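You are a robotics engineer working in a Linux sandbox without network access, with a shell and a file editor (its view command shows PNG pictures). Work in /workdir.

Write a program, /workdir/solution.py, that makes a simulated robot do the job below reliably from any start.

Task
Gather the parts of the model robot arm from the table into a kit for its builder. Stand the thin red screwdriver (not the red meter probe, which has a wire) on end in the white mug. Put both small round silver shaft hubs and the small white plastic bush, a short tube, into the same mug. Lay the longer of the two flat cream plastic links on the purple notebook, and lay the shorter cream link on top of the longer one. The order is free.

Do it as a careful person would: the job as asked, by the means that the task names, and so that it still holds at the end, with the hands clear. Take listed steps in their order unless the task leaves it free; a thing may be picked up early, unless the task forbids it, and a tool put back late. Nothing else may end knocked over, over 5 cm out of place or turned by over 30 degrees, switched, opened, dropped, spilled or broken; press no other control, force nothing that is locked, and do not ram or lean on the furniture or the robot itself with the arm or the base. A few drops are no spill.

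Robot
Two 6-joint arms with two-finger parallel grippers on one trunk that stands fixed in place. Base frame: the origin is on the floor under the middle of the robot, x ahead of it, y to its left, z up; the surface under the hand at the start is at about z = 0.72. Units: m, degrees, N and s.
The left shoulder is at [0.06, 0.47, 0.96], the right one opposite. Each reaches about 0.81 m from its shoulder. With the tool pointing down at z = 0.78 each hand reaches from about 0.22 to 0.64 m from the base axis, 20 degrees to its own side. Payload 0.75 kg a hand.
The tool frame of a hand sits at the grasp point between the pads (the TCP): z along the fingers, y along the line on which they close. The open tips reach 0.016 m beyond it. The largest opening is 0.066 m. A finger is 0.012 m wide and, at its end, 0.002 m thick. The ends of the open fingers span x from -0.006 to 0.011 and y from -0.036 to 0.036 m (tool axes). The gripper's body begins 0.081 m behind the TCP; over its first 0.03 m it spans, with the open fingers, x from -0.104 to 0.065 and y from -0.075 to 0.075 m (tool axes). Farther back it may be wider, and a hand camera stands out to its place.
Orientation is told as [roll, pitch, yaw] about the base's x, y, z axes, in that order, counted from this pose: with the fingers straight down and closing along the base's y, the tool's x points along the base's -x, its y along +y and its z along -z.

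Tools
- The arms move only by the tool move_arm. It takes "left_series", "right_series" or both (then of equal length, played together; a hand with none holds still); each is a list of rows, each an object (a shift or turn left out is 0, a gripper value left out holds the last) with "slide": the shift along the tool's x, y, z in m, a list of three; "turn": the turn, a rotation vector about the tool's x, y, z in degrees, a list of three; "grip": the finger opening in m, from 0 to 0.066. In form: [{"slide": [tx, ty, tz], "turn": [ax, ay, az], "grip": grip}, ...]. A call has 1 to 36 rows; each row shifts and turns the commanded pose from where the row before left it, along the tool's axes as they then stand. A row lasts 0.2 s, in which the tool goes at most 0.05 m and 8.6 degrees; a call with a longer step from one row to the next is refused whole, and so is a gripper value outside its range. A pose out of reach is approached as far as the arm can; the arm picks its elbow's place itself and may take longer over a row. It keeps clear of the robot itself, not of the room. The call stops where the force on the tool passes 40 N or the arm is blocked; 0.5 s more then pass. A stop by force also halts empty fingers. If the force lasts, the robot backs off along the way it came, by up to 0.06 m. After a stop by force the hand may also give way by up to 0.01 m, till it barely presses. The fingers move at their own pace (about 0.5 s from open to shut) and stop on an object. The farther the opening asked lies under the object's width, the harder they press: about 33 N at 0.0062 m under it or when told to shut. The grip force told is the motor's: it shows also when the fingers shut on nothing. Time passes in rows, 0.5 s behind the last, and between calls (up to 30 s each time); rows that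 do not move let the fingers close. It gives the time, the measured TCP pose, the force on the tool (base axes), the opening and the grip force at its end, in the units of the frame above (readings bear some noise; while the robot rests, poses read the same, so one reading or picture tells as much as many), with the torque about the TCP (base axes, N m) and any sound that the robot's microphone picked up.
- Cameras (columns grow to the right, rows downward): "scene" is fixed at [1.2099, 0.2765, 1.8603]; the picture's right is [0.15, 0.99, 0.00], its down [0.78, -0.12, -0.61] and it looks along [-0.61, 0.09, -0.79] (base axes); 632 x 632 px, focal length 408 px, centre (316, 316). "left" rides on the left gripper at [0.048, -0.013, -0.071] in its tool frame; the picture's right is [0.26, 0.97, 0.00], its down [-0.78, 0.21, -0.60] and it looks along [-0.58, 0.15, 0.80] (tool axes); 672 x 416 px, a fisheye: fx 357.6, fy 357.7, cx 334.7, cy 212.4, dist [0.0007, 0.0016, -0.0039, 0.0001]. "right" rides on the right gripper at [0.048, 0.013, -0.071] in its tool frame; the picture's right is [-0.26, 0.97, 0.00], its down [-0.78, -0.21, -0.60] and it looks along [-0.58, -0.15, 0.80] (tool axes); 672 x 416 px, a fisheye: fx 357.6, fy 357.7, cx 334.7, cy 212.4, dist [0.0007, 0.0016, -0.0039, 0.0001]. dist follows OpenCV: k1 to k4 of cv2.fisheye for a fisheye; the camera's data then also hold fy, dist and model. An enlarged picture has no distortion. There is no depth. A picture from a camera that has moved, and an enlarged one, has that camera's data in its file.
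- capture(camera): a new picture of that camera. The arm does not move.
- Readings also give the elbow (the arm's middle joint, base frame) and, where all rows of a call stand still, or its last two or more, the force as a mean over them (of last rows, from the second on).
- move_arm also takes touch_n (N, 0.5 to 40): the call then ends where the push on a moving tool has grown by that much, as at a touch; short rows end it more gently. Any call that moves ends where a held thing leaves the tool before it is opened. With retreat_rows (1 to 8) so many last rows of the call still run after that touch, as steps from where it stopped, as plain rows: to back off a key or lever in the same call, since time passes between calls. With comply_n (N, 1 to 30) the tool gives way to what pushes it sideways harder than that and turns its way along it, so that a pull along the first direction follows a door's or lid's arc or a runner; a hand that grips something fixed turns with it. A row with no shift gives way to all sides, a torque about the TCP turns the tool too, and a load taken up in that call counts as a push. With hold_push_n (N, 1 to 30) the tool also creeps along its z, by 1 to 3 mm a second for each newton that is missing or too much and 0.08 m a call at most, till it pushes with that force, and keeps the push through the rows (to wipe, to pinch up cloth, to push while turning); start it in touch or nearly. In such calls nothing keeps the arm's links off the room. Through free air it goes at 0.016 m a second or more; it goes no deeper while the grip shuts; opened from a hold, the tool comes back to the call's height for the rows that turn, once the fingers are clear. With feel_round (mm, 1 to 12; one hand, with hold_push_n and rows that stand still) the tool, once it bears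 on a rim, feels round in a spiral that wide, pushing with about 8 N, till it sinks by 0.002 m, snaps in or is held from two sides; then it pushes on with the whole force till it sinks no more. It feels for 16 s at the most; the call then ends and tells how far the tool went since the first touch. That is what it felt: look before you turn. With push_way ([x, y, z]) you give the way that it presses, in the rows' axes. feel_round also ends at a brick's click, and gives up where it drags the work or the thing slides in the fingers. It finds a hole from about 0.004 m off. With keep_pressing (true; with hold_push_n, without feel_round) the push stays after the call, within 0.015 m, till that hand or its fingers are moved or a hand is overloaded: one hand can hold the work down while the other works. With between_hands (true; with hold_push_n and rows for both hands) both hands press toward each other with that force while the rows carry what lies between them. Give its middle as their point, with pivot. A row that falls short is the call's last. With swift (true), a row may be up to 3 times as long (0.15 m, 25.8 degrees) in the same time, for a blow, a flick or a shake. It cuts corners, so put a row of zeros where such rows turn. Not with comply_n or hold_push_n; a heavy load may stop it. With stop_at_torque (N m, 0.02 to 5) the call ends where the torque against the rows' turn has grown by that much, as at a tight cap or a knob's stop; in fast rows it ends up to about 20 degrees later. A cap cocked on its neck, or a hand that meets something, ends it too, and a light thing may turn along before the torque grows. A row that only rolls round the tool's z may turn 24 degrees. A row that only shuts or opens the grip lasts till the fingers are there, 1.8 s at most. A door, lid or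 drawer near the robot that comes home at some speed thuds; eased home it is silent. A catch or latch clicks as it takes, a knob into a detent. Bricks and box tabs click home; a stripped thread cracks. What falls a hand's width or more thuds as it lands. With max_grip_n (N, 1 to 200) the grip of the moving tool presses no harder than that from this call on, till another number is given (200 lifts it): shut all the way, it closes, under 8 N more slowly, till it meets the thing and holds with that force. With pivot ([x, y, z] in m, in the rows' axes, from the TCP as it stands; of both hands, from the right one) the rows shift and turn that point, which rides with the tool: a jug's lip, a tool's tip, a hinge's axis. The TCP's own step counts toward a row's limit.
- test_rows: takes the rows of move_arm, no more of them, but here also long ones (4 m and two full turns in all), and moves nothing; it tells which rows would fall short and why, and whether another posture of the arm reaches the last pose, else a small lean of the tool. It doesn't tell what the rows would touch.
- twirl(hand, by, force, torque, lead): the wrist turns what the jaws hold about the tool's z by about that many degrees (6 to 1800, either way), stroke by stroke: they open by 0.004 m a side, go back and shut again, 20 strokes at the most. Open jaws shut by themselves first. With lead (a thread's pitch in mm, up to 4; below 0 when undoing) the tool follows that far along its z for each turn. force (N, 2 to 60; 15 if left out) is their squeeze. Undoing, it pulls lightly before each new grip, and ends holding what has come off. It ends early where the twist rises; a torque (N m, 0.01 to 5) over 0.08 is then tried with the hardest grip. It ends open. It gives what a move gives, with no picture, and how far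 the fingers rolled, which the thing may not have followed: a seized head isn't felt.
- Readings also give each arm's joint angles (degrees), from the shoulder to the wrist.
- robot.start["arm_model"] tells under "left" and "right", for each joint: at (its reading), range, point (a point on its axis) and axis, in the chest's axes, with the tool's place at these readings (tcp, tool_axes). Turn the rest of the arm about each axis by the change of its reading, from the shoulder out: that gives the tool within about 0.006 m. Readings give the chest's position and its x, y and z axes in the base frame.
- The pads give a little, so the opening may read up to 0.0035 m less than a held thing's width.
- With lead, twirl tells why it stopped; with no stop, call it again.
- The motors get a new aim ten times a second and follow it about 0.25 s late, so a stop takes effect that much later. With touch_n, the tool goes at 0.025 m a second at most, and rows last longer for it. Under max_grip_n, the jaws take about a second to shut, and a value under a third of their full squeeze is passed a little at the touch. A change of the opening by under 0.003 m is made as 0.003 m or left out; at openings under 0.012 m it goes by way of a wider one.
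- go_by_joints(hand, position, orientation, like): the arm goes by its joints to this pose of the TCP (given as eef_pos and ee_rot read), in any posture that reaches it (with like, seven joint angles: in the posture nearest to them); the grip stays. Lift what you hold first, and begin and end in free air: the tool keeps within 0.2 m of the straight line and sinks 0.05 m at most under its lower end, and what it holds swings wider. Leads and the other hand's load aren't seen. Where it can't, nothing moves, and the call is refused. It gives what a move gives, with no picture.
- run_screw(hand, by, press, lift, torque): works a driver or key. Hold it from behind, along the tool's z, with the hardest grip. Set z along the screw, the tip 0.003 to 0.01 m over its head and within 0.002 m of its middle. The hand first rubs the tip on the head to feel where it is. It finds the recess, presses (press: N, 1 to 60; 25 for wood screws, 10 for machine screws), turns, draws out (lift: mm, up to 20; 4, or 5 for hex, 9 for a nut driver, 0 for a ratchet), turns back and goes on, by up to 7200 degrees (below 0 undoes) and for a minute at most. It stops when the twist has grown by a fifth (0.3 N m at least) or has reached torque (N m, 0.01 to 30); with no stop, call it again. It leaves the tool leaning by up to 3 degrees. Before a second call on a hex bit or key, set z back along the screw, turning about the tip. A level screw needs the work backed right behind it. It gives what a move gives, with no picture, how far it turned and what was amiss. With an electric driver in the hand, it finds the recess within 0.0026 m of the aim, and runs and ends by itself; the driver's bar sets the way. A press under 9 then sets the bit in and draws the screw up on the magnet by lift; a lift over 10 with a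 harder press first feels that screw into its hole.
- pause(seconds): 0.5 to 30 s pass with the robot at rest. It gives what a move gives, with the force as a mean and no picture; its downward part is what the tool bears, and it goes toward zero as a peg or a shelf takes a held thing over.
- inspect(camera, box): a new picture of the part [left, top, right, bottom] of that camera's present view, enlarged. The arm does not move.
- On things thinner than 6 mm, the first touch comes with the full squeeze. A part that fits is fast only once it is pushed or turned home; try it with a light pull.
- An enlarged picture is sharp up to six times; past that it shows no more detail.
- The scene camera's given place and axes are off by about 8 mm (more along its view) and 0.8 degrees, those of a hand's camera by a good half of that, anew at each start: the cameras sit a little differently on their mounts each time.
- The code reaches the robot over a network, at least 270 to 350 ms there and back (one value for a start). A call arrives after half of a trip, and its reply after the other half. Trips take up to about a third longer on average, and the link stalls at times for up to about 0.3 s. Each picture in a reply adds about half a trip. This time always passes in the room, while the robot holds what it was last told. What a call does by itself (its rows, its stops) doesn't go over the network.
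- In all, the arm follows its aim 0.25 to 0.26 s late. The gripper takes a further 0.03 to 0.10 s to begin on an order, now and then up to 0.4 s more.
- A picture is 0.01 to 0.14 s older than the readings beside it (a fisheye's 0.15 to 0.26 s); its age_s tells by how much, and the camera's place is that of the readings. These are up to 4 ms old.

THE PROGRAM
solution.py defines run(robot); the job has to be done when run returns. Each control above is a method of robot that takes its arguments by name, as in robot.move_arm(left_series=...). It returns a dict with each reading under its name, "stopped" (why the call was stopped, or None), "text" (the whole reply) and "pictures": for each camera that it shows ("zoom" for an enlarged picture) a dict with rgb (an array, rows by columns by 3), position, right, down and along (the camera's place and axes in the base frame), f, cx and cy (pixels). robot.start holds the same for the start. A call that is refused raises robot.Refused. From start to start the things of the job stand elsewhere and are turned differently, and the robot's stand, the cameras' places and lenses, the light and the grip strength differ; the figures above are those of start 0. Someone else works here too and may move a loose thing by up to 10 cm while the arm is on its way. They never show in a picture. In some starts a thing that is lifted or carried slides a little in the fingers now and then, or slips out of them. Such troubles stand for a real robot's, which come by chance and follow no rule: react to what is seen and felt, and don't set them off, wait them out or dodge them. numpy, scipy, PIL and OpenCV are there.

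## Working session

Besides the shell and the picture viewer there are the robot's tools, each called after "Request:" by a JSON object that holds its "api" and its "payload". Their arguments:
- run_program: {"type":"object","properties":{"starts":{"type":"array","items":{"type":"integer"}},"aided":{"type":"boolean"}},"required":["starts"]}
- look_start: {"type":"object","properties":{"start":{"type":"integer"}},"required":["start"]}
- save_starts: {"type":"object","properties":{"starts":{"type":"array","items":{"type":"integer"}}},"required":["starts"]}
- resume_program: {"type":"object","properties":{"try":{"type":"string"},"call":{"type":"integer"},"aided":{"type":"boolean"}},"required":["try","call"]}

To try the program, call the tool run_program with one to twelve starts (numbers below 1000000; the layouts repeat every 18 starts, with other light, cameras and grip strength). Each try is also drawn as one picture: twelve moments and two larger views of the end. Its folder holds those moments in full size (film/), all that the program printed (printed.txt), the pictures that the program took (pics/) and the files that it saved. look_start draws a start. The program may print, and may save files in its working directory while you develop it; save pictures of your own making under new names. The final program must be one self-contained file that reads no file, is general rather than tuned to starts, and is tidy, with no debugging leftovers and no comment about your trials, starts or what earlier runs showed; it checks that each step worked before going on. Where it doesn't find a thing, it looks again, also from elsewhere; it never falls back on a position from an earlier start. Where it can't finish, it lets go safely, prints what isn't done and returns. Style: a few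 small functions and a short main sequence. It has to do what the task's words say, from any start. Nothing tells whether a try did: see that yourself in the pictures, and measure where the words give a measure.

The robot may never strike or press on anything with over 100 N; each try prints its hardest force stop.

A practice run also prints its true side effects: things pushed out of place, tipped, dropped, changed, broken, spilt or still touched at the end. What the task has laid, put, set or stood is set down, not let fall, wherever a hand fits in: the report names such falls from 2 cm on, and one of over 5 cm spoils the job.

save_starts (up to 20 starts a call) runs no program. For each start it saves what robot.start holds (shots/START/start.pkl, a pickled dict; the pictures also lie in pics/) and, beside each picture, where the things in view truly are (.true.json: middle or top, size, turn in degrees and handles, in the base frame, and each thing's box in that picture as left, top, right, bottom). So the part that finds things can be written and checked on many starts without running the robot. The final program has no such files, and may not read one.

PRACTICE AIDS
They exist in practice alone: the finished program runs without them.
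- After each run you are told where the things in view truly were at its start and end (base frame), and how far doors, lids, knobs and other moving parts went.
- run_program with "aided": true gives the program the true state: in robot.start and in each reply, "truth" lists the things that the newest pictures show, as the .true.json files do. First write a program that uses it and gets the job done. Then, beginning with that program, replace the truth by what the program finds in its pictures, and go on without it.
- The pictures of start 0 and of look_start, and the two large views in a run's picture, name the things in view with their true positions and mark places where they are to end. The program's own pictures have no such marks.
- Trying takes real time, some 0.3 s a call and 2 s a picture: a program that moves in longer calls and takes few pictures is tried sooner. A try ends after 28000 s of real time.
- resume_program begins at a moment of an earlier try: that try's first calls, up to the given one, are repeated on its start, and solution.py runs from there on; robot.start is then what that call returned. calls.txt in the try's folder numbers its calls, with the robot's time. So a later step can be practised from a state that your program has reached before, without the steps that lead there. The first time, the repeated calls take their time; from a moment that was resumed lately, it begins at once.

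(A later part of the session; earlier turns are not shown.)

View /workdir/dev/m0.png

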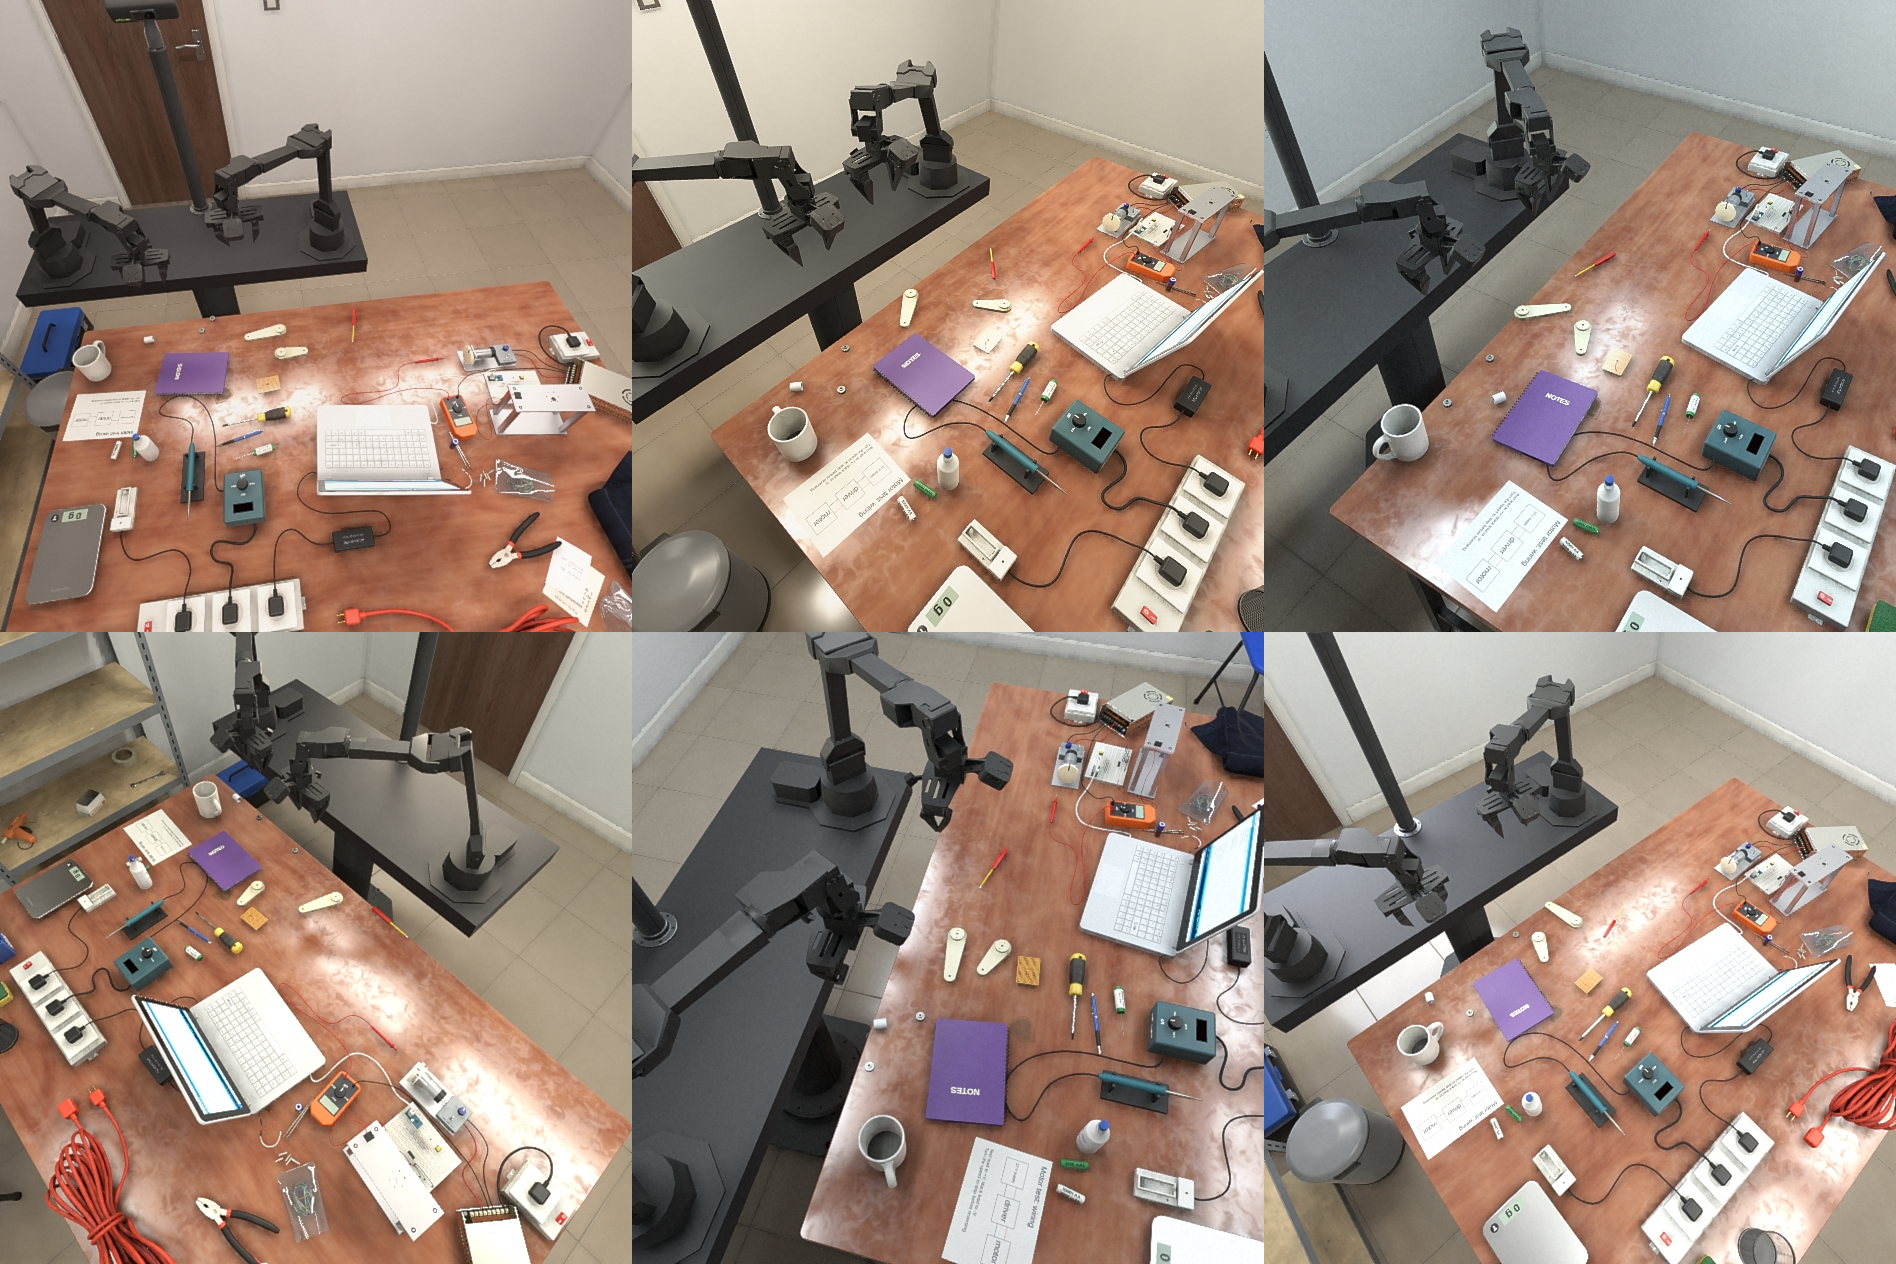

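View /workdir/dev/m1.png

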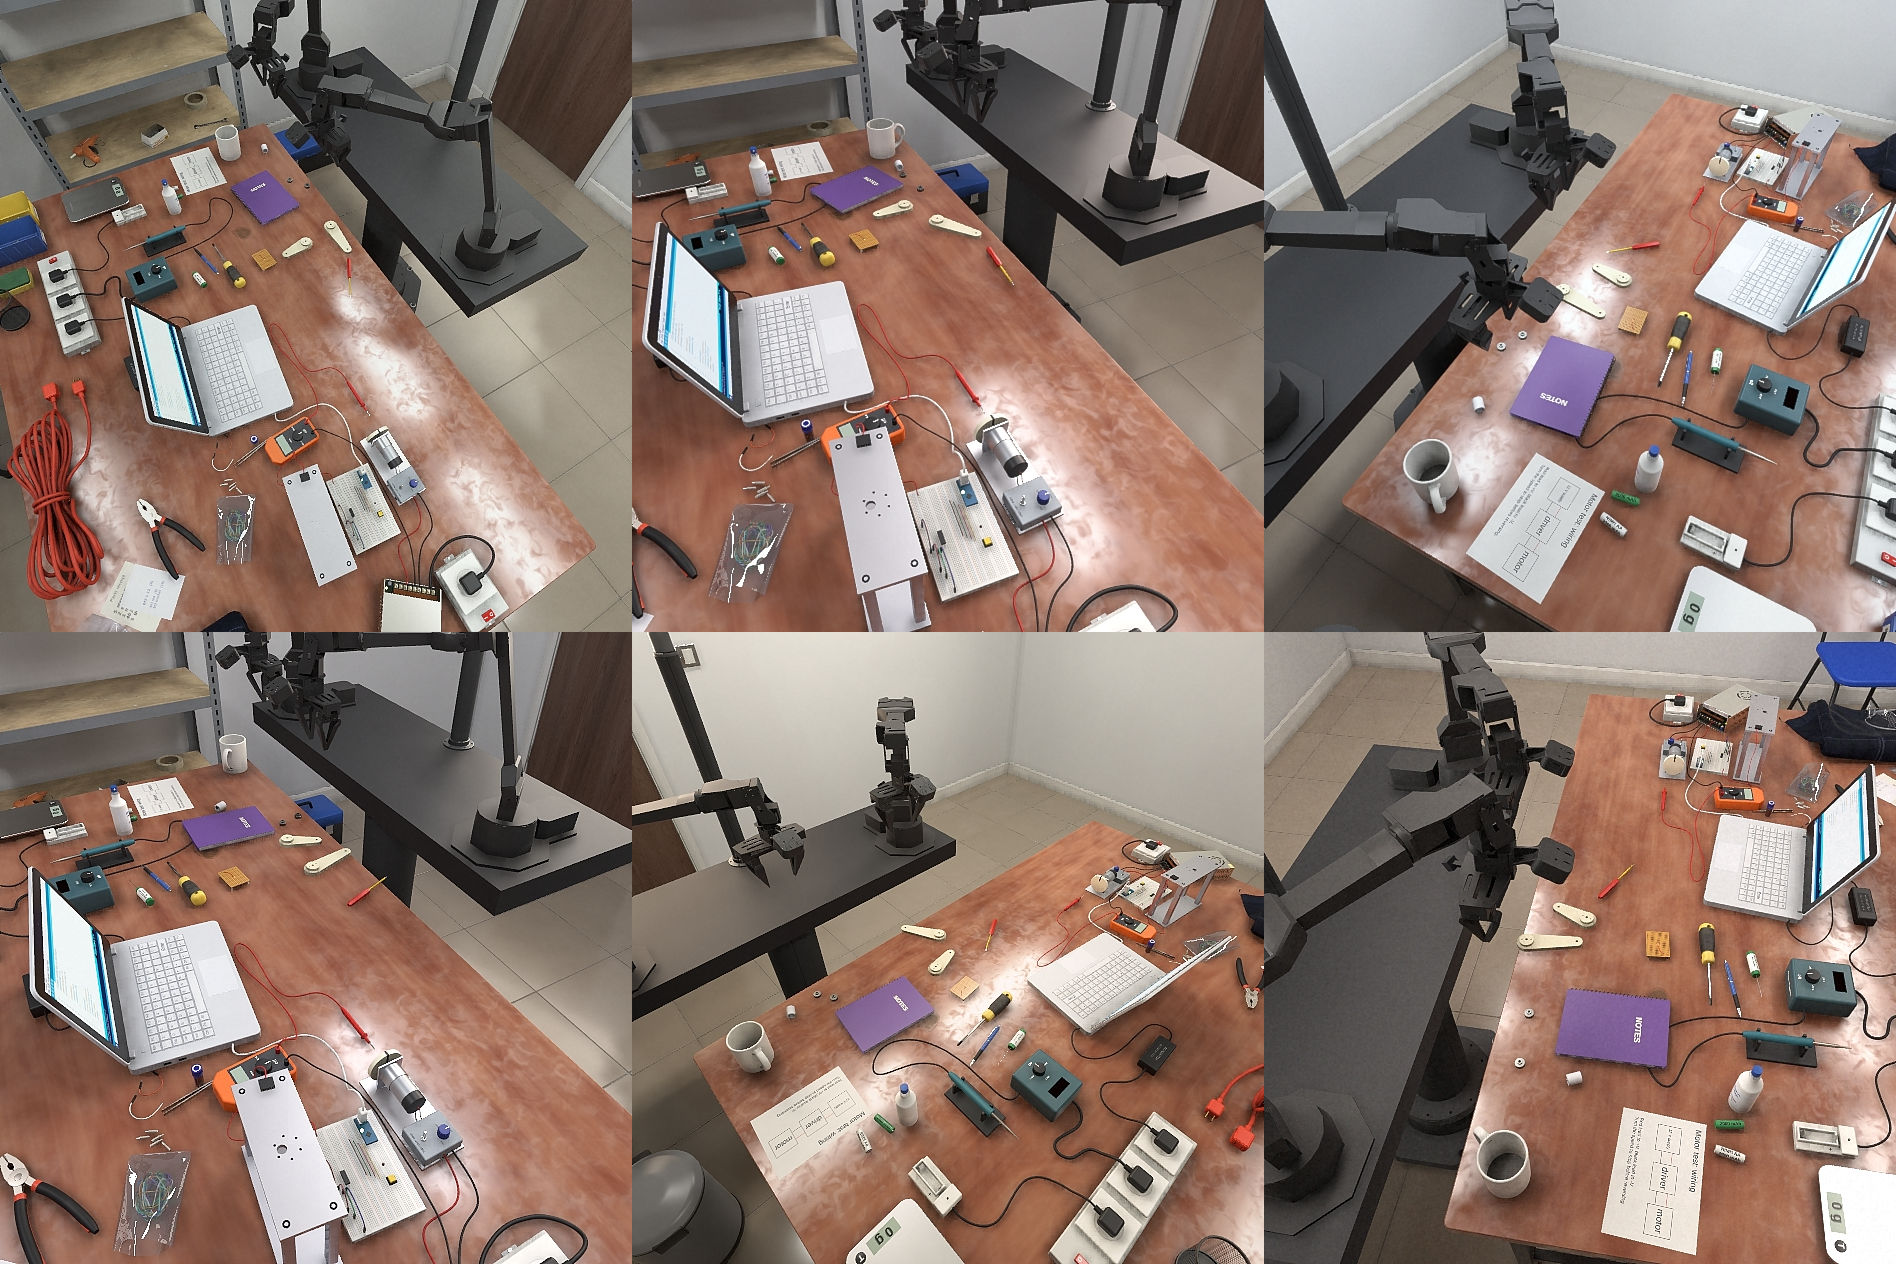

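View /workdir/dev/m2.png

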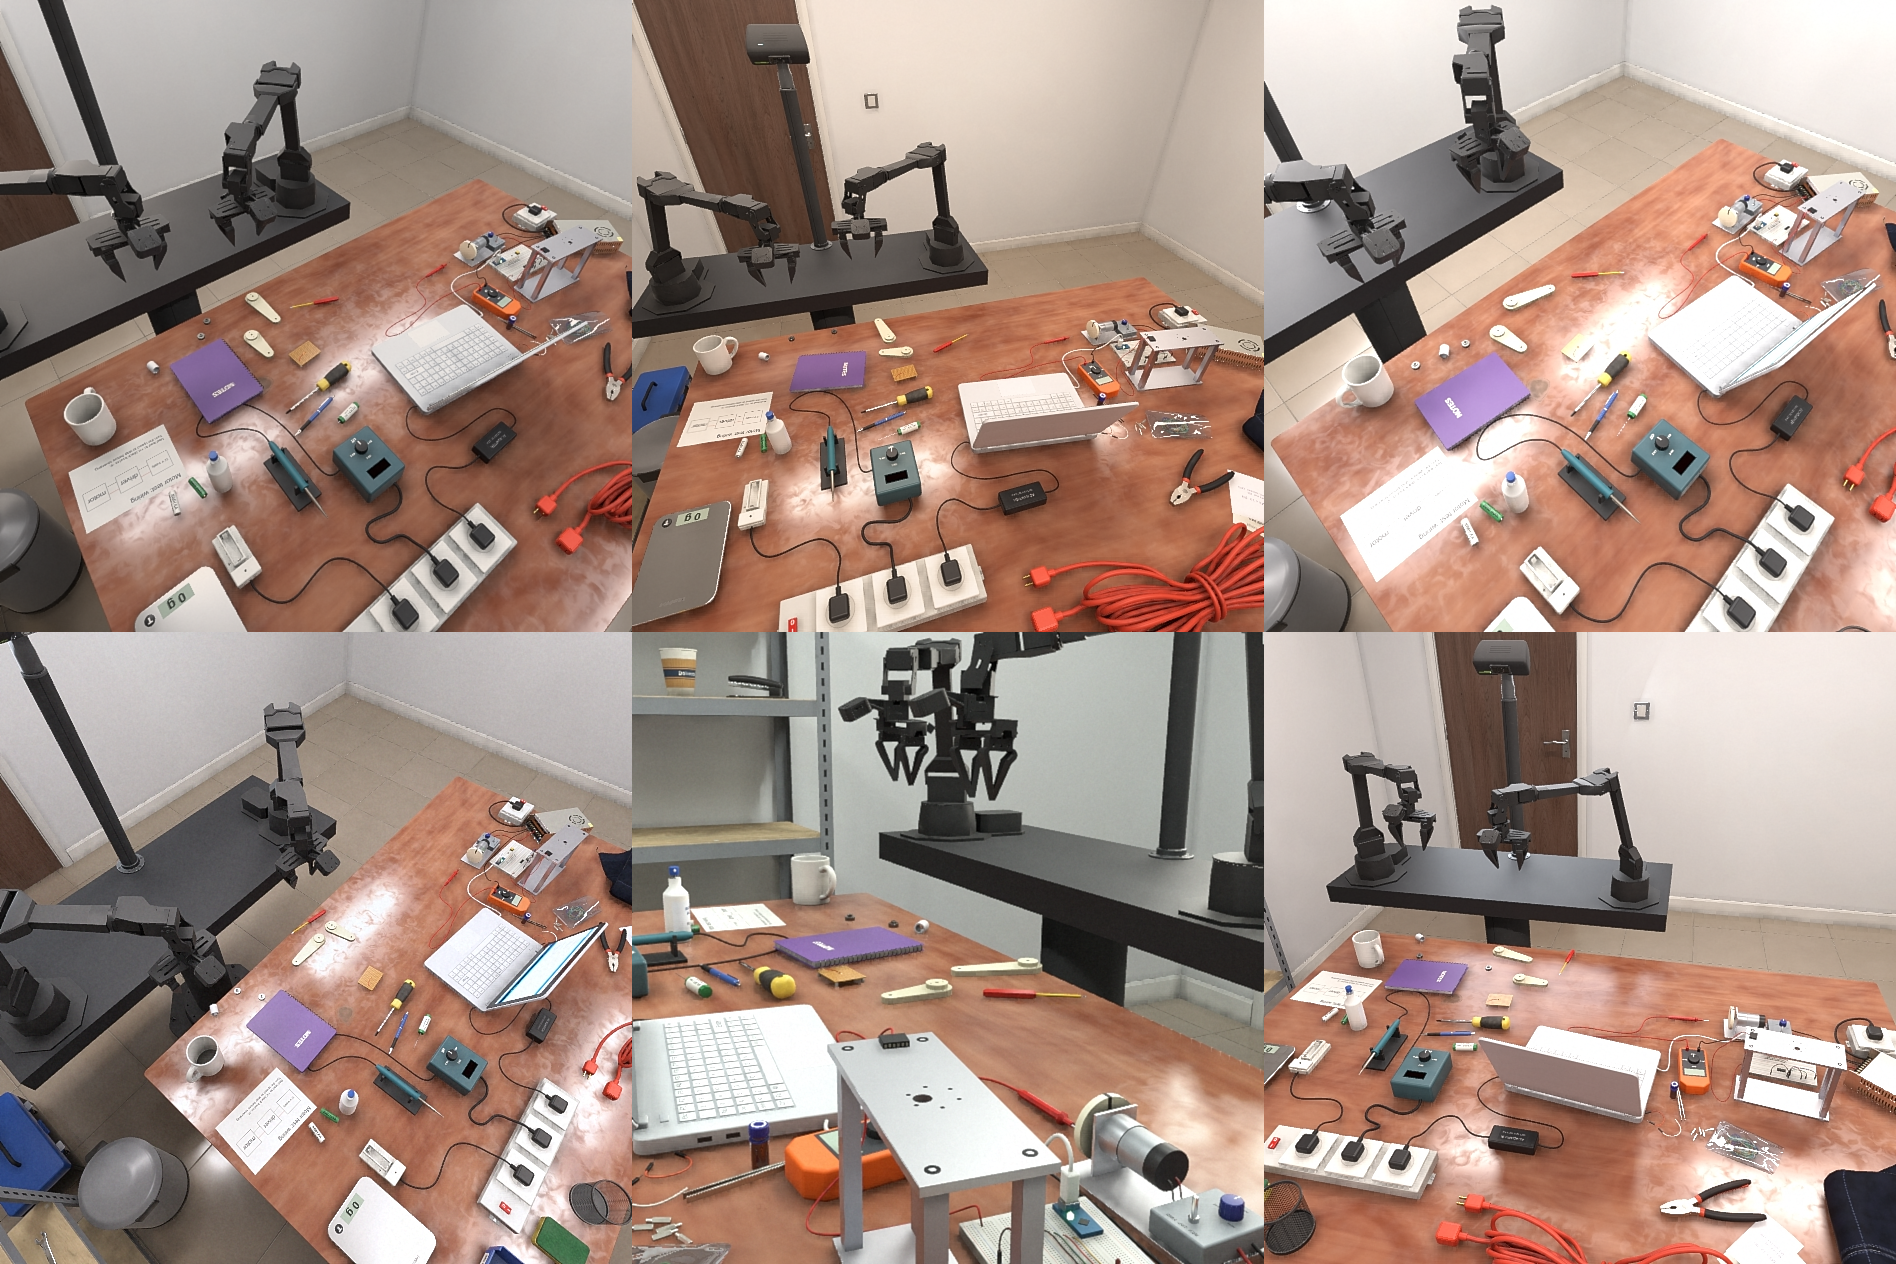

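```bash
cd /workdir; cat > solution.py <<'E'
import numpy as np, time, pickle
def show(tag, r, t0):
    print('==',tag, round(time.time()-t0,2), 'keys', [k for k in r if k not in ('text',)], 'pics', list(r.get('pictures',{})))
    print(r['text'])
def run(robot):
    print([a for a in dir(robot) if not a.startswith('_')])
    t0=time.time()
    r=robot.move_arm(right_series=[{'slide':[0,0,0.03]}]*2); show('down',r,t0); t0=time.time()
    r=robot.move_arm(right_series=[{'slide':[0,0,0.0]}]); show('zero',r,t0); t0=time.time()
    r=robot.move_arm(right_series=[{'slide':[0,0,0.0]}]); show('zero',r,t0); t0=time.time()
    r=robot.move_arm(right_series=[{'slide':[0,0,-0.03]}]*2); show('up',r,t0); t0=time.time()
    r=robot.go_by_joints(hand='right',position=[0.35,-0.15,0.9],orientation=[0,0,0]); show('joints',r,t0); t0=time.time()
    r=robot.capture(camera='right'); show('cap',r,t0); t0=time.time()
    r=robot.inspect(camera='right',box=[200,0,500,200]); show('insp',r,t0); t0=time.time()
    print({k:(v if k!='rgb' else v.shape) for k,v in r['pictures']['zoom'].items()})
    r=robot.inspect(camera='scene',box=[150,300,450,420]); show('insp',r,t0); t0=time.time()
    print({k:(v if k!='rgb' else v.shape) for k,v in r['pictures']['zoom'].items()})
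    r=robot.move_arm(right_series=[{'grip':0.02}]); show('grip',r,t0); t0=time.time()
    r=robot.test_rows(right_series=[{'slide':[0,0.5,0.0]}]); show('test',r,t0); t0=time.time()
    r=robot.pause(seconds=0.5); show('pause',r,t0); t0=time.time()
    print(r.get('truth'))
E
```

```text
(no output)
```

Request:
{"api": "run_program", "payload": {"starts": [16], "aided": true}}

```text
start 16: the program ran to its end; ended at 11 s after 11 calls; force stops 0; side effects: none; picture: runs/002_start16/film.png
truly, at the start (base frame, m): insulated screwdriver middle [0.36, 0.368, 0.726], turned 57.0 degrees; mug middle [0.416, -0.38, 0.767], turned 110.0 degrees; motor stand middle [0.797, 0.904, 0.799], turned -98.0 degrees; shaft hub middle [0.357, -0.119, 0.726], turned -148.0 degrees; shaft hub middle [0.41, -0.207, 0.726], turned 146.0 degrees; nylon bush middle [0.328, -0.058, 0.73], turned 46.0 degrees; long link middle [0.34, 0.23, 0.728], turned -15.0 degrees; notebook middle [0.496, 0.009, 0.729], turned -82.0 degrees; short link middle [0.505, 0.287, 0.728], turned 4.0 degrees; circuit board middle [0.57, 0.16, 0.726], turned -85.0 degrees; cross screwdriver middle [0.68, 0.12, 0.735], turned -86.0 degrees; wiring sheet middle [0.6, -0.33, 0.72], its own corners [[0.533, -0.22, 0.72], [0.519, -0.43, 0.721], [0.666, -0.44, 0.721], [0.681, -0.231, 0.72]], 100% lying open; spray button middle [0.74, -0.18, 0.844], slid to -0.0 (shut 0.0, open 0.006); iron cord middle [0.681, -0.059, 0.726]
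truly, at the end (base frame, m): insulated screwdriver middle [0.36, 0.368, 0.726], turned 57.0 degrees; mug middle [0.416, -0.38, 0.767], turned 110.0 degrees; motor stand middle [0.797, 0.904, 0.799], turned -98.0 degrees; shaft hub middle [0.357, -0.119, 0.726], turned -148.0 degrees; shaft hub middle [0.41, -0.207, 0.726], turned 146.0 degrees; nylon bush middle [0.328, -0.058, 0.73], turned 46.0 degrees; long link middle [0.34, 0.23, 0.728], turned -15.0 degrees; notebook middle [0.496, 0.009, 0.729], turned -82.0 degrees; short link middle [0.505, 0.287, 0.728], turned 4.0 degrees; circuit board middle [0.57, 0.16, 0.726], turned -85.0 degrees; wiring sheet middle [0.6, -0.33, 0.72], its own corners [[0.533, -0.22, 0.72], [0.519, -0.43, 0.721], [0.666, -0.44, 0.721], [0.681, -0.231, 0.72]], 100% lying open; iron cord middle [0.681, -0.059, 0.726]; spray button middle [0.74, -0.18, 0.844], slid to -0.0 (shut 0.0, open 0.006); alcohol sprayer middle [0.74, -0.18, 0.776], turned -90.0 degrees; rechargeable cell middle [0.72, -0.227, 0.727], turned -82.0 degrees; cross screwdriver middle [0.68, 0.12, 0.735], turned -86.0 degrees
truly, parts that move: spray button slides from 0 (shut) to 6 (open) mm: -0 at the start, -0 to -0 on the way, -0 at the end
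0.011, 0.145, 0.013], 'yaw': 57.0, 'tilt': 0, 'foot_top_z': [0.72, 0.733]}, {'name': 'mug', 'centre': [0.416, -0.38, 0.767], 'size': [0.116, 0.078, 0.095], 'yaw': 110.0, 'tilt': 0, 'foot_top_z': [0.72, 0.815], 'handles': [[0.397, -0.33, 0.775]]}, {'name': 'motor stand', 'centre': [0.797, 0.904, 0.799], 'size': [0.203, 0.077, 0.159], 'yaw': -98.0, 'tilt': 0, 'foot_top_z': [0.72, 0.879]}, {'name': 'shaft hub', 'centre': [0.357, -0.119, 0.726], 'size': [0.02, 0.02, 0.012], 'yaw': -148.0, 'tilt': 0, 'foot_top_z': [0.72, 0.732]}, {'name': 'shaft hub', 'centre': [0.41, -0.207, 0.726], 'size': [0.02, 0.02, 0.012], 'yaw': 146.0, 'tilt': 0, 'foot_top_z': [0.72, 0.732]}, {'name': 'nylon bush', 'centre': [0.328, -0.058, 0.73], 'size': [0.026, 0.02, 0.02], 'yaw': 46.0, 'tilt': 0, 'foot_top_z': [0.72, 0.74]}, {'name': 'long link', 'centre': [0.34, 0.23, 0.728], 'size': [0.145, 0.044, 0.017], 'yaw': -15.0, 'tilt': 0, 'foot_top_z': [0.72, 0.737]}, {'name': 'notebook', 'centre': [0.496, 0.009, 0.729], 'size': [0.155, 0.21, 0.013], 'yaw': -82.0, 'tilt': 1, 'foot_top_z': [0.72, 0.737]}, {'name': 'short link', 'centre': [0.505, 0.287, 0.728], 'size': [0.11, 0.044, 0.017], 'yaw': 4.0, 'tilt': 0, 'foot_top_z': [0.72, 0.737]}, {'name': 'circuit board', 'centre': [0.57, 0.16, 0.726], 'size': [0.07, 0.05, 0.012], 'yaw': -85.0, 'tilt': 0, 'foot_top_z': [0.72, 0.732]}, {'name': 'wiring sheet', 'centre': [0.6, -0.33, 0.72], 'corners': [[0.681, -0.231, 0.72], [0.533, -0.22, 0.72], [0.519, -0.43, 0.721], [0.666, -0.44, 0.721]], 'top_z': 0.721, 'own_corners': [[0.533, -0.22, 0.72], [0.519, -0.43, 0.721], [0.666, -0.44, 0.721], [0.681, -0.231, 0.72]], 'lies_open': 1.0}, {'name': 'iron cord', 'centre': [0.681, -0.059, 0.726], 'corners': [[0.869, 0.015, 0.727], [0.87, 0.03, 0.732], [0.568, -0.093, 0.722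], [0.6, -0.168, 0.722]], 'top_z': 0.76}, {'name': 'spray button', 'centre': [0.74, -0.18, 0.844], 'handles': [[0.74, -0.18, 0.851]], 'moves': 'slides', 'axis': [0.0, 0.0, -1.0], 'now': -0.0, 'shut_open': [0.0, 0.006]}, {'name': 'alcohol sprayer', 'centre': [0.74, -0.18, 0.776], 'size': [0.042, 0.042, 0.112], 'yaw': -90.0, 'tilt': 0, 'foot_top_z': [0.72, 0.832]}, {'name': 'rechargeable cell', 'centre': [0.72, -0.227, 0.727], 'size': [0.014, 0.05, 0.014], 'yaw': -82.0, 'tilt': 27, 'foot_top_z': [0.717, 0.737]}, {'name': 'cross screwdriver', 'centre': [0.68, 0.12, 0.735], 'size': [0.204, 0.034, 0.031], 'yaw': -86.0, 'tilt': 0, 'foot_top_z': [0.72, 0.751], 'handles': [[0.676, 0.176, 0.735]]}]
```

```bash
cd /workdir; ls -R runs/002_start16; cat runs/002_start16/calls.txt; cut -c1-420 runs/002_start16/printed.txt | grep -v '^left_\|^chest'
```

```text
runs/002_start16:
calls.txt
film
film.png
pics
printed.txt
solution.py

runs/002_start16/film:
00_0s.png
01_0s.png
02_0s.png
03_6s.png
04_6s.png
05_6s.png
06_6s.png
07_6s.png
08_6s.png
09_11s.png
10_11s.png
11_11s.png

runs/002_start16/pics:
000_left.json
000_left.png
000_right.json
000_right.png
000_scene.json
000_scene.png
007_right.json
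007_right.png
008_zoom.json
008_zoom.png
009_zoom.json
009_zoom.png
1 1.1 s move_arm
2 2.2 s move_arm
3 3.3 s move_arm
4 4.7 s move_arm
5 6.1 s go_by_joints
6 6.5 s capture
7 7.1 s inspect
8 7.7 s inspect
9 9.1 s move_arm
10 9.5 s test_rows
11 10.9 s pause
['Refused', 'start']
== down 0.53 keys ['stopped', 't', 'left_eef_pos', 'left_ee_rot', 'left_wrist_force', 'left_ft_torque', 'left_finger_gap', 'left_finger_force', 'left_joint angles', 'left_elbow', 'right_eef_pos', 'right_ee_rot', 'right_wrist_force', 'right_ft_torque', 'right_finger_gap', 'right_finger_force', 'right_joint angles', 'right_elbow', "right joints allow a turn about the tool's z of", 'chest position', 'chest axes', 'truth
t: 1.1
right_eef_pos: [0.3314, -0.1254, 0.949]
right_ee_rot: [0.1, 0.0, 0.1]
right_wrist_force: [1.6, 1.0, 5.3]
right_ft_torque: [-0.34, 0.17, 0.03]
right_finger_gap: 0.066
right_finger_force: 0.1
right_joint angles: [51.8, 17.9, 0.0, 87.2, 0.1, 74.9, 51.6]
right_elbow: [0.1521, -0.3531, 1.2271]
right joints allow a turn about the tool's z of: [120.0, -220.0]
== zero 0.31 keys ['stopped', 't', 'left_eef_pos', 'left_ee_rot', 'left_wrist_force', 'left_mean force', 'left_ft_torque', 'left_finger_gap', 'left_finger_force', 'left_joint angles', 'left_elbow', 'right_eef_pos', 'right_ee_rot', 'right_wrist_force', 'right_mean force', 'right_ft_torque', 'right_finger_gap', 'right_finger_force', 'right_joint angles', 'right_elbow', "right joints allow a turn about the tool's z of",
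t: 2.2
right_eef_pos: [0.3314, -0.1254, 0.9479]
right_ee_rot: [0.1, 0.0, 0.1]
right_wrist_force: [0.0, 0.5, 5.8]
right_mean force: [0.6, 1.27, 6.2]
right_ft_torque: [-0.44, 0.21, 0.0]
right_finger_gap: 0.066
right_finger_force: 0.1
right_joint angles: [51.8, 18.0, 0.0, 87.3, 0.1, 74.7, 51.6]
right_elbow: [0.1521, -0.3531, 1.2271]
right joints allow a turn about the tool's z of: [120.0, -220.0]
== zero 0.83 keys ['stopped', 't', 'left_eef_pos', 'left_ee_rot', 'left_wrist_force', 'left_mean force', 'left_ft_torque', 'left_finger_gap', 'left_finger_force', 'left_joint angles', 'left_elbow', 'right_eef_pos', 'right_ee_rot', 'right_wrist_force', 'right_mean force', 'right_ft_torque', 'right_finger_gap', 'right_finger_force', 'right_joint angles', 'right_elbow', "right joints allow a turn about the tool's z of",
t: 3.3
right_eef_pos: [0.3313, -0.1255, 0.9475]
right_ee_rot: [0.0, 0.0, 0.1]
right_wrist_force: [-0.4, 0.4, 5.7]
right_mean force: [0.47, 0.5, 5.99]
right_ft_torque: [-0.4, 0.17, -0.01]
right_finger_gap: 0.066
right_finger_force: 0.1
right_joint angles: [51.8, 18.0, 0.0, 87.4, 0.1, 74.6, 51.6]
right_elbow: [0.1521, -0.3531, 1.2271]
right joints allow a turn about the tool's z of: [120.0, -220.0]
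== up 0.41 keys ['stopped', 't', 'left_eef_pos', 'left_ee_rot', 'left_wrist_force', 'left_ft_torque', 'left_finger_gap', 'left_finger_force', 'left_joint angles', 'left_elbow', 'right_eef_pos', 'right_ee_rot', 'right_wrist_force', 'right_ft_torque', 'right_finger_gap', 'right_finger_force', 'right_joint angles', 'right_elbow', "right joints allow a turn about the tool's z of", 'chest position', 'chest axes', 'truth',
t: 4.7
right_eef_pos: [0.3296, -0.1266, 0.9863]
right_ee_rot: [-1.6, 1.2, 0.1]
right_wrist_force: [2.3, 0.9, -7.1]
right_ft_torque: [0.4, -0.15, 0.01]
right_finger_gap: 0.066
right_finger_force: 0.1
right_joint angles: [51.9, 17.4, 0.0, 80.8, 0.0, 83.8, 51.7]
right_elbow: [0.1499, -0.3551, 1.2289]
right joints allow a turn about the tool's z of: [120.0, -220.0]
== joints 0.4 keys ['stopped', 't', 'left_eef_pos', 'left_ee_rot', 'left_wrist_force', 'left_ft_torque', 'left_finger_gap', 'left_finger_force', 'left_joint angles', 'left_elbow', 'right_eef_pos', 'right_ee_rot', 'right_wrist_force', 'right_ft_torque', 'right_finger_gap', 'right_finger_force', 'right_joint angles', 'right_elbow', 'chest position', 'chest axes', 'truth', 'pictures'] pics []
t: 6.1
right_eef_pos: [0.3483, -0.1494, 0.8996]
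right_ee_rot: [-0.3, 0.2, 0.2]
right_wrist_force: [0.2, 1.7, 5.8]
right_ft_torque: [-0.32, 0.25, -0.05]
right_finger_gap: 0.066
right_finger_force: 0.1
right_joint angles: [48.1, 20.0, 0.0, 94.0, 0.0, 66.4, 47.9]
right_elbow: [0.166, -0.3521, 1.221]
== cap 5.46 keys ['stopped', 'taken', 'truth', 'pictures'] pics ['right']
taken
== insp 1.26 keys ['stopped', '1.83 times; it has an f, cx and cy of its own', 'truth', 'pictures'] pics ['zoom']
1.83 times; it has an f, cx and cy of its own
{'position': array([ 0.3013, -0.1348,  0.9691]), 'right': array([ 0.2527,  0.9675, -0.0072]), 'down': array([ 0.7796, -0.1993,  0.5937]), 'along': array([ 0.573 , -0.1556, -0.8047]), 'f': 653.1, 'cx': 296.3, 'cy': 588.4, 'age_s': 0.167, 'rgb': (672, 672, 3)}
== insp 1.25 keys ['stopped', '2.11 times; it has an f, cx and cy of its own', 'truth', 'pictures'] pics ['zoom']
2.11 times; it has an f, cx and cy of its own
{'position': array([1.0158, 1.3474, 1.0937]), 'right': array([-0.8809,  0.4733,  0.    ]), 'down': array([ 0.1173,  0.2183, -0.9688]), 'along': array([-0.4585, -0.8534, -0.2478]), 'f': 1829.0, 'cx': 349.7, 'cy': 223.3, 'age_s': 0.074, 'rgb': (632, 632, 3)}
== grip 0.37 keys ['stopped', 't', 'left_eef_pos', 'left_ee_rot', 'left_wrist_force', 'left_mean force', 'left_ft_torque', 'left_finger_gap', 'left_finger_force', 'left_joint angles', 'left_elbow', 'right_eef_pos', 'right_ee_rot', 'right_wrist_force', 'right_mean force', 'right_ft_torque', 'right_finger_gap', 'right_finger_force', 'right_joint angles', 'right_elbow', "right joints allow a turn about the tool's z of",
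t: 9.1
right_eef_pos: [0.3488, -0.1508, 0.8982]
right_ee_rot: [-0.5, 0.4, 0.2]
right_wrist_force: [-1.2, -0.1, 4.6]
right_mean force: [-0.87, 0.48, 5.03]
right_ft_torque: [-0.29, 0.1, 0.0]
right_finger_gap: 0.0201
right_finger_force: 0.1
right_joint angles: [47.9, 20.1, 0.0, 94.1, 0.0, 66.4, 47.6]
right_elbow: [0.1668, -0.3521, 1.2209]
right joints allow a turn about the tool's z of: [120.0, -220.0]
== test 0.17 keys ['stopped', 'right hand would fall short', 'truth', 'pictures'] pics []
right hand would fall short: row 1 (row 1: the arm is stretched; short by 0.306 m and 0.0 degrees; no clear posture reaches the last pose from here)
== pause 0.34 keys ['stopped', 't', 'left_eef_pos', 'left_ee_rot', 'left_wrist_force', 'left_mean force', 'left_ft_torque', 'left_finger_gap', 'left_finger_force', 'left_joint angles', 'left_elbow', 'right_eef_pos', 'right_ee_rot', 'right_wrist_force', 'right_mean force', 'right_ft_torque', 'right_finger_gap', 'right_finger_force', 'right_joint angles', 'right_elbow', 'chest position', 'chest axes', 'truth', 'picture
t: 10.9
right_eef_pos: [0.3487, -0.151, 0.8978]
right_ee_rot: [-0.5, 0.4, 0.2]
right_wrist_force: [-1.0, -1.0, 3.8]
right_mean force: [-1.17, -0.45, 4.52]
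right_ft_torque: [-0.25, 0.11, 0.01]
right_finger_gap: 0.0201
right_finger_force: 0.0
right_joint angles: [47.9, 20.2, 0.0, 94.2, 0.0, 66.3, 47.6]
right_elbow: [0.1668, -0.3521, 1.2209]
[{'name': 'insulated screwdriver', 'centre': [0.36, 0.368, 0.726], 'size': [0.011, 0.145, 0.013], 'yaw': 57.0, 'tilt': 0, 'foot_top_z': [0.72, 0.733]}, {'name': 'mug', 'centre': [0.416, -0.38, 0.767], 'size': [0.116, 0.078, 0.095], 'yaw': 110.0, 'tilt': 0, 'foot_top_z': [0.72, 0.815], 'handles': [[0.397, -0.33, 0.775]]}, {'name': 'motor stand', 'centre': [0.797, 0.904, 0.799], 'size': [0.203, 0.077, 0.159], 'yaw': -9
```

View /workdir/runs/002_start16/pics/008_zoom.png

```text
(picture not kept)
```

View /workdir/runs/002_start16/pics/007_right.png

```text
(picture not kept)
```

```bash
cd /workdir; cat > dev/util.py <<'E'
import pickle, json, numpy as np, cv2, itertools
from scipy.spatial.transform import Rotation as Rot
from scipy.optimize import least_squares
def camRp(c): 
    R=np.array([c['right'],c['down'],c['along']]).T
    u,_,vt=np.linalg.svd(R)
    return u@vt, np.array(c['position'],float)
def proj(c,R,p,X):
    v=(np.asarray(X)-p)@R
    if c.get('model')=='fisheye':
        r=np.hypot(v[...,0],v[...,1]); th=np.arctan2(r,v[...,2]); k=c['dist']
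        d=th*(1+k[0]*th**2+k[1]*th**4+k[2]*th**6+k[3]*th**8)/np.maximum(r,1e-9)
        return np.stack([c['f']*d*v[...,0]+c['cx'],c['fy']*d*v[...,1]+c['cy']],-1)
    return np.stack([c['f']*v[...,0]/v[...,2]+c['cx'],c['f']*v[...,1]/v[...,2]+c['cy']],-1)
def corners(t):
    s=np.array(list(itertools.product([-.5,.5],repeat=3)))*t['size']
    return Rot.from_euler('z',t['yaw'],degrees=True).apply(s)+t['centre']
def fit_true(c,things,names=None):
    R0,p0=camRp(c)
    ts=[t for t in things if 'box' in t and 'size' in t and t.get('tilt',0)<3 and t['name'] not in('motor stand',)]
    def res(x):
        R=Rot.from_rotvec(x[:3]).as_matrix()@R0; p=p0+x[3:]
        out=[]
        for t in ts:
            u=proj(c,R,p,corners(t))
            out+=list(np.r_[u.min(0),u.max(0)]-t['box'])
        return np.r_[out,x[3:]/0.02]
    s=least_squares(res,np.zeros(6),loss='soft_l1')
    return s.x, res(s.x), ts
E
cat > dev/t1.py <<'E'
import sys; sys.path.insert(0,'dev')
from util import *
np.set_printoptions(precision=1,suppress=True,linewidth=200)
for i in range(18):
    s=pickle.load(open(f'shots/{i}/start.pkl','rb'))
    for c in ['left','right','scene']:
        th=json.load(open(f'shots/{i}/pics/000_{c}.true.json'))['things']
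        x,r,ts=fit_true(s['pictures'][c],th)
        print(i,c,'rot',np.degrees(x[:3]),'pos',x[3:]*1000,'rms',round(float(np.sqrt(np.mean(r**2))),2),len(ts), s['pictures'][c]['f'])
E
python3 dev/t1.py; grep -n "pics \[" runs/002_start16/printed.txt | sed 's/.*pics/pics/'
```

```text
0 left rot [2.3 1.7 1.6] pos [ 6.8 -4.8 10. ] rms 5.25 9 357.6
0 right rot [-0.6 -0.7  2.2] pos [-6.6  6.4 -0.9] rms 15.54 9 357.6
0 scene rot [-0.1  0.5  0.7] pos [ 5.2 -2.6  7.6] rms 2.35 8 408.1
1 left rot [ 2.3 -2.3  1.4] pos [ -2.5 -12.1  -3. ] rms 4.76 8 357.6
1 right rot [-1.2 -3.6 -0.3] pos [-24.7  27.   -4.7] rms 11.15 8 357.6
1 scene rot [-1.2  1.4  1. ] pos [ 25.3  23.1 -15. ] rms 4.36 8 440.0
2 left rot [-1.6 -1.6  2.5] pos [-9.5  5.9 -1.4] rms 12.23 9 357.6
2 right rot [0.9 4.8 2. ] pos [ 5.2 -4.5 19.4] rms 14.22 8 357.6
2 scene rot [-0.6  0.1 -0.4] pos [ 7.5 -7.6 24.6] rms 4.46 9 634.5
3 left rot [ 2.4 -2.1 -2.5] pos [ 0.8 -8.8  6.4] rms 14.0 10 357.6
3 right rot [ 0.3 -4.3 -1.1] pos [-24.1   5.4   2.1] rms 24.59 9 357.6
3 scene rot [-0.1  0.8  0.2] pos [25.7  2.8 21.3] rms 3.45 9 439.1
4 left rot [ 2.8 -3.3  0.9] pos [-22.9  12.4  -1.2] rms 10.39 9 357.6
4 right rot [-3.8 -2.6  1.7] pos [-6.4  5.4  5.6] rms 7.16 8 357.6
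4 scene rot [-0.7 -1.  -0.2] pos [ 1.   6.6 25.9] rms 3.25 9 546.3
5 left rot [ 0.9 -1.8 -5.7] pos [0.7 5.1 0.2] rms 5.02 8 357.6
5 right rot [-2.2 -0.5 -0.5] pos [ 1.9 20.5  3.8] rms 8.07 8 357.6
5 scene rot [ 0.2 -0.1  0.1] pos [16.6 14.5 29.7] rms 3.79 8 416.5
6 left rot [-3.3  2.9  3.2] pos [-15.1   5.3  16.5] rms 9.85 9 357.6
6 right rot [-3.4 -1.3  1.5] pos [ 1.3 -3.9  2.2] rms 10.29 9 357.6
6 scene rot [0.6 0.5 0.5] pos [23.9 10.5 32.6] rms 2.15 7 438.9
7 left rot [ 2.5 -2.1  1.2] pos [ 1.1  4.2 11. ] rms 11.29 9 357.6
7 right rot [1.6 1.2 0.8] pos [-9.9 29.1 23.7] rms 10.77 8 357.6
7 scene rot [ 0.9  0.1 -0.3] pos [11.3 28.5 19.6] rms 2.05 9 558.2
8 left rot [ 0.9 -3.3  0.2] pos [-0.5  1.4  5.6] rms 15.36 10 357.6
8 right rot [ 3.  -0.5 -0.3] pos [-2.2 -3.3  4.7] rms 13.44 10 357.6
8 scene rot [-0.5  0.5  0.6] pos [28.4  9.3 19.8] rms 4.37 10 525.4
9 left rot [-0.6  1.6  0.3] pos [ 5.7 -1.9 16.9] rms 8.48 10 357.6
9 right rot [ 2.3  2.7 -1.6] pos [ 4.4 -0.2  1.5] rms 7.61 8 357.6
9 scene rot [ 0.5  0.9 -0.3] pos [26.5  8.7 12.1] rms 3.11 10 568.5
10 left rot [ 1.2 -4.9 -0.2] pos [-45.7 -12.  -10.3] rms 7.18 8 357.6
10 right rot [-1.1 -7.3  1.5] pos [-49.8  21.5  -8.7] rms 14.74 8 357.6
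10 scene rot [-0.2  1.  -0.4] pos [32.5  7.9  1.9] rms 4.39 8 435.0
11 left rot [ 2.5 -0.1  1.5] pos [ 9.  -3.4  8. ] rms 7.65 9 357.6
11 right rot [-1.7  0.3  1.5] pos [-0.2 -6.8 -2.6] rms 4.8 8 357.6
11 scene rot [-1.8 -0.   0.5] pos [19.6  9.8 50. ] rms 5.23 9 566.7
12 left rot [-0.6  0.3  0.6] pos [-5.4  1.7  9.1] rms 11.7 11 357.6
12 right rot [-5.  -2.1  0.5] pos [ 4.9  5.9 -3. ] rms 9.32 10 357.6
12 scene rot [ 0.9 -0.1  0.8] pos [10.8 -5.5 10. ] rms 3.6 11 452.3
13 left rot [-2.1  1.5 -1.8] pos [-8.7 -4.2  6.2] rms 4.25 10 357.6
13 right rot [-2.  -0.4 -0.9] pos [-12.8  11.9   8. ] rms 18.25 11 357.6
13 scene rot [ 1.  -0.  -1.2] pos [ -0.1 -16.8   2.6] rms 3.01 9 389.4
14 left rot [ 3.3 -0.4  4.6] pos [ -5.5 -34.9  31.1] rms 13.51 9 357.6
14 right rot [-1.5  1.2 -2.5] pos [11.9 13.4  7. ] rms 9.3 8 357.6
14 scene rot [0.2 1.1 0.8] pos [35.   7.1  1.3] rms 4.48 9 473.2
15 left rot [-0.5 -2.3 -4. ] pos [-8.6  4.6 -6.7] rms 11.56 9 357.6
15 right rot [-6.6  5.5  0.1] pos [45.3 18.3 35.2] rms 13.39 8 357.6
15 scene rot [ 0.  -0.2  0.2] pos [ 6.4  5.8 33.4] rms 3.45 9 418.1
16 left rot [-0.2 -4.4 -3.5] pos [-8.8 -3.3 -8. ] rms 14.0 10 357.6
16 right rot [-3.6  0.9 -0.3] pos [-0.4  1.8 16.1] rms 15.0 9 357.6
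16 scene rot [0.6 0.8 0.4] pos [8.8 3.9 4.1] rms 4.27 10 868.2
17 left rot [ 2.8  3.9 -4.6] pos [15.2 -0.5  8.4] rms 6.83 9 357.6
17 right rot [-4.3 -4.6 -0.7] pos [-2.2 11.6  1.5] rms 12.73 8 357.6
17 scene rot [-0.4  0.1  0.8] pos [18.5  6.8  2.2] rms 2.91 9 547.7
pics []
pics []
pics []
pics []
pics []
pics ['right']
pics ['zoom']
pics ['zoom']
pics []
pics []
pics []
```

```bash
cd /workdir; cat > solution.py <<'E'
import numpy as np, time, pickle
def px(c,X):
    v=np.array(X)-c['position']; z=v@c['along']
    return c['cx']+c['f']*(v@c['right'])/z, c['cy']+c['f']*(v@c['down'])/z, z
def zoom(robot,X,size):
    c=robot.start['pictures']['scene']; u,v,z=px(c,X); h=size/2*c['f']/z
    return robot.inspect(camera='scene',box=[int(u-h),int(v-h),int(u+h),int(v+h)])
def run(robot):
    T={t['name']:t for t in robot.start['truth']}
    for n,s in [('long link',.18),('insulated screwdriver',.18),('shaft hub',.1),('mug',.16)]:
        zoom(robot,T[n]['centre'],s)
    r=robot.go_by_joints(hand='left',position=[0.5,0.4,0.9],orientation=[0,0,61]); print(r['text'])
    r=robot.move_arm(left_series=[{'grip':0.02}])
    P=np.array(r['left_eef_pos'])+[0,0,0.04]
    zoom(robot,P,.2)
    robot.capture(camera='left')
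    r=robot.move_arm(left_series=[{'grip':0.0}]); print(r['text'])
    zoom(robot,P,.2)
    robot.capture(camera='left')
    r=robot.go_by_joints(hand='left',position=[0.5,0.4,0.9],orientation=[0,0,-29]); print(r['text'])
    zoom(robot,P,.3)
E
```

```text
(no output)
```

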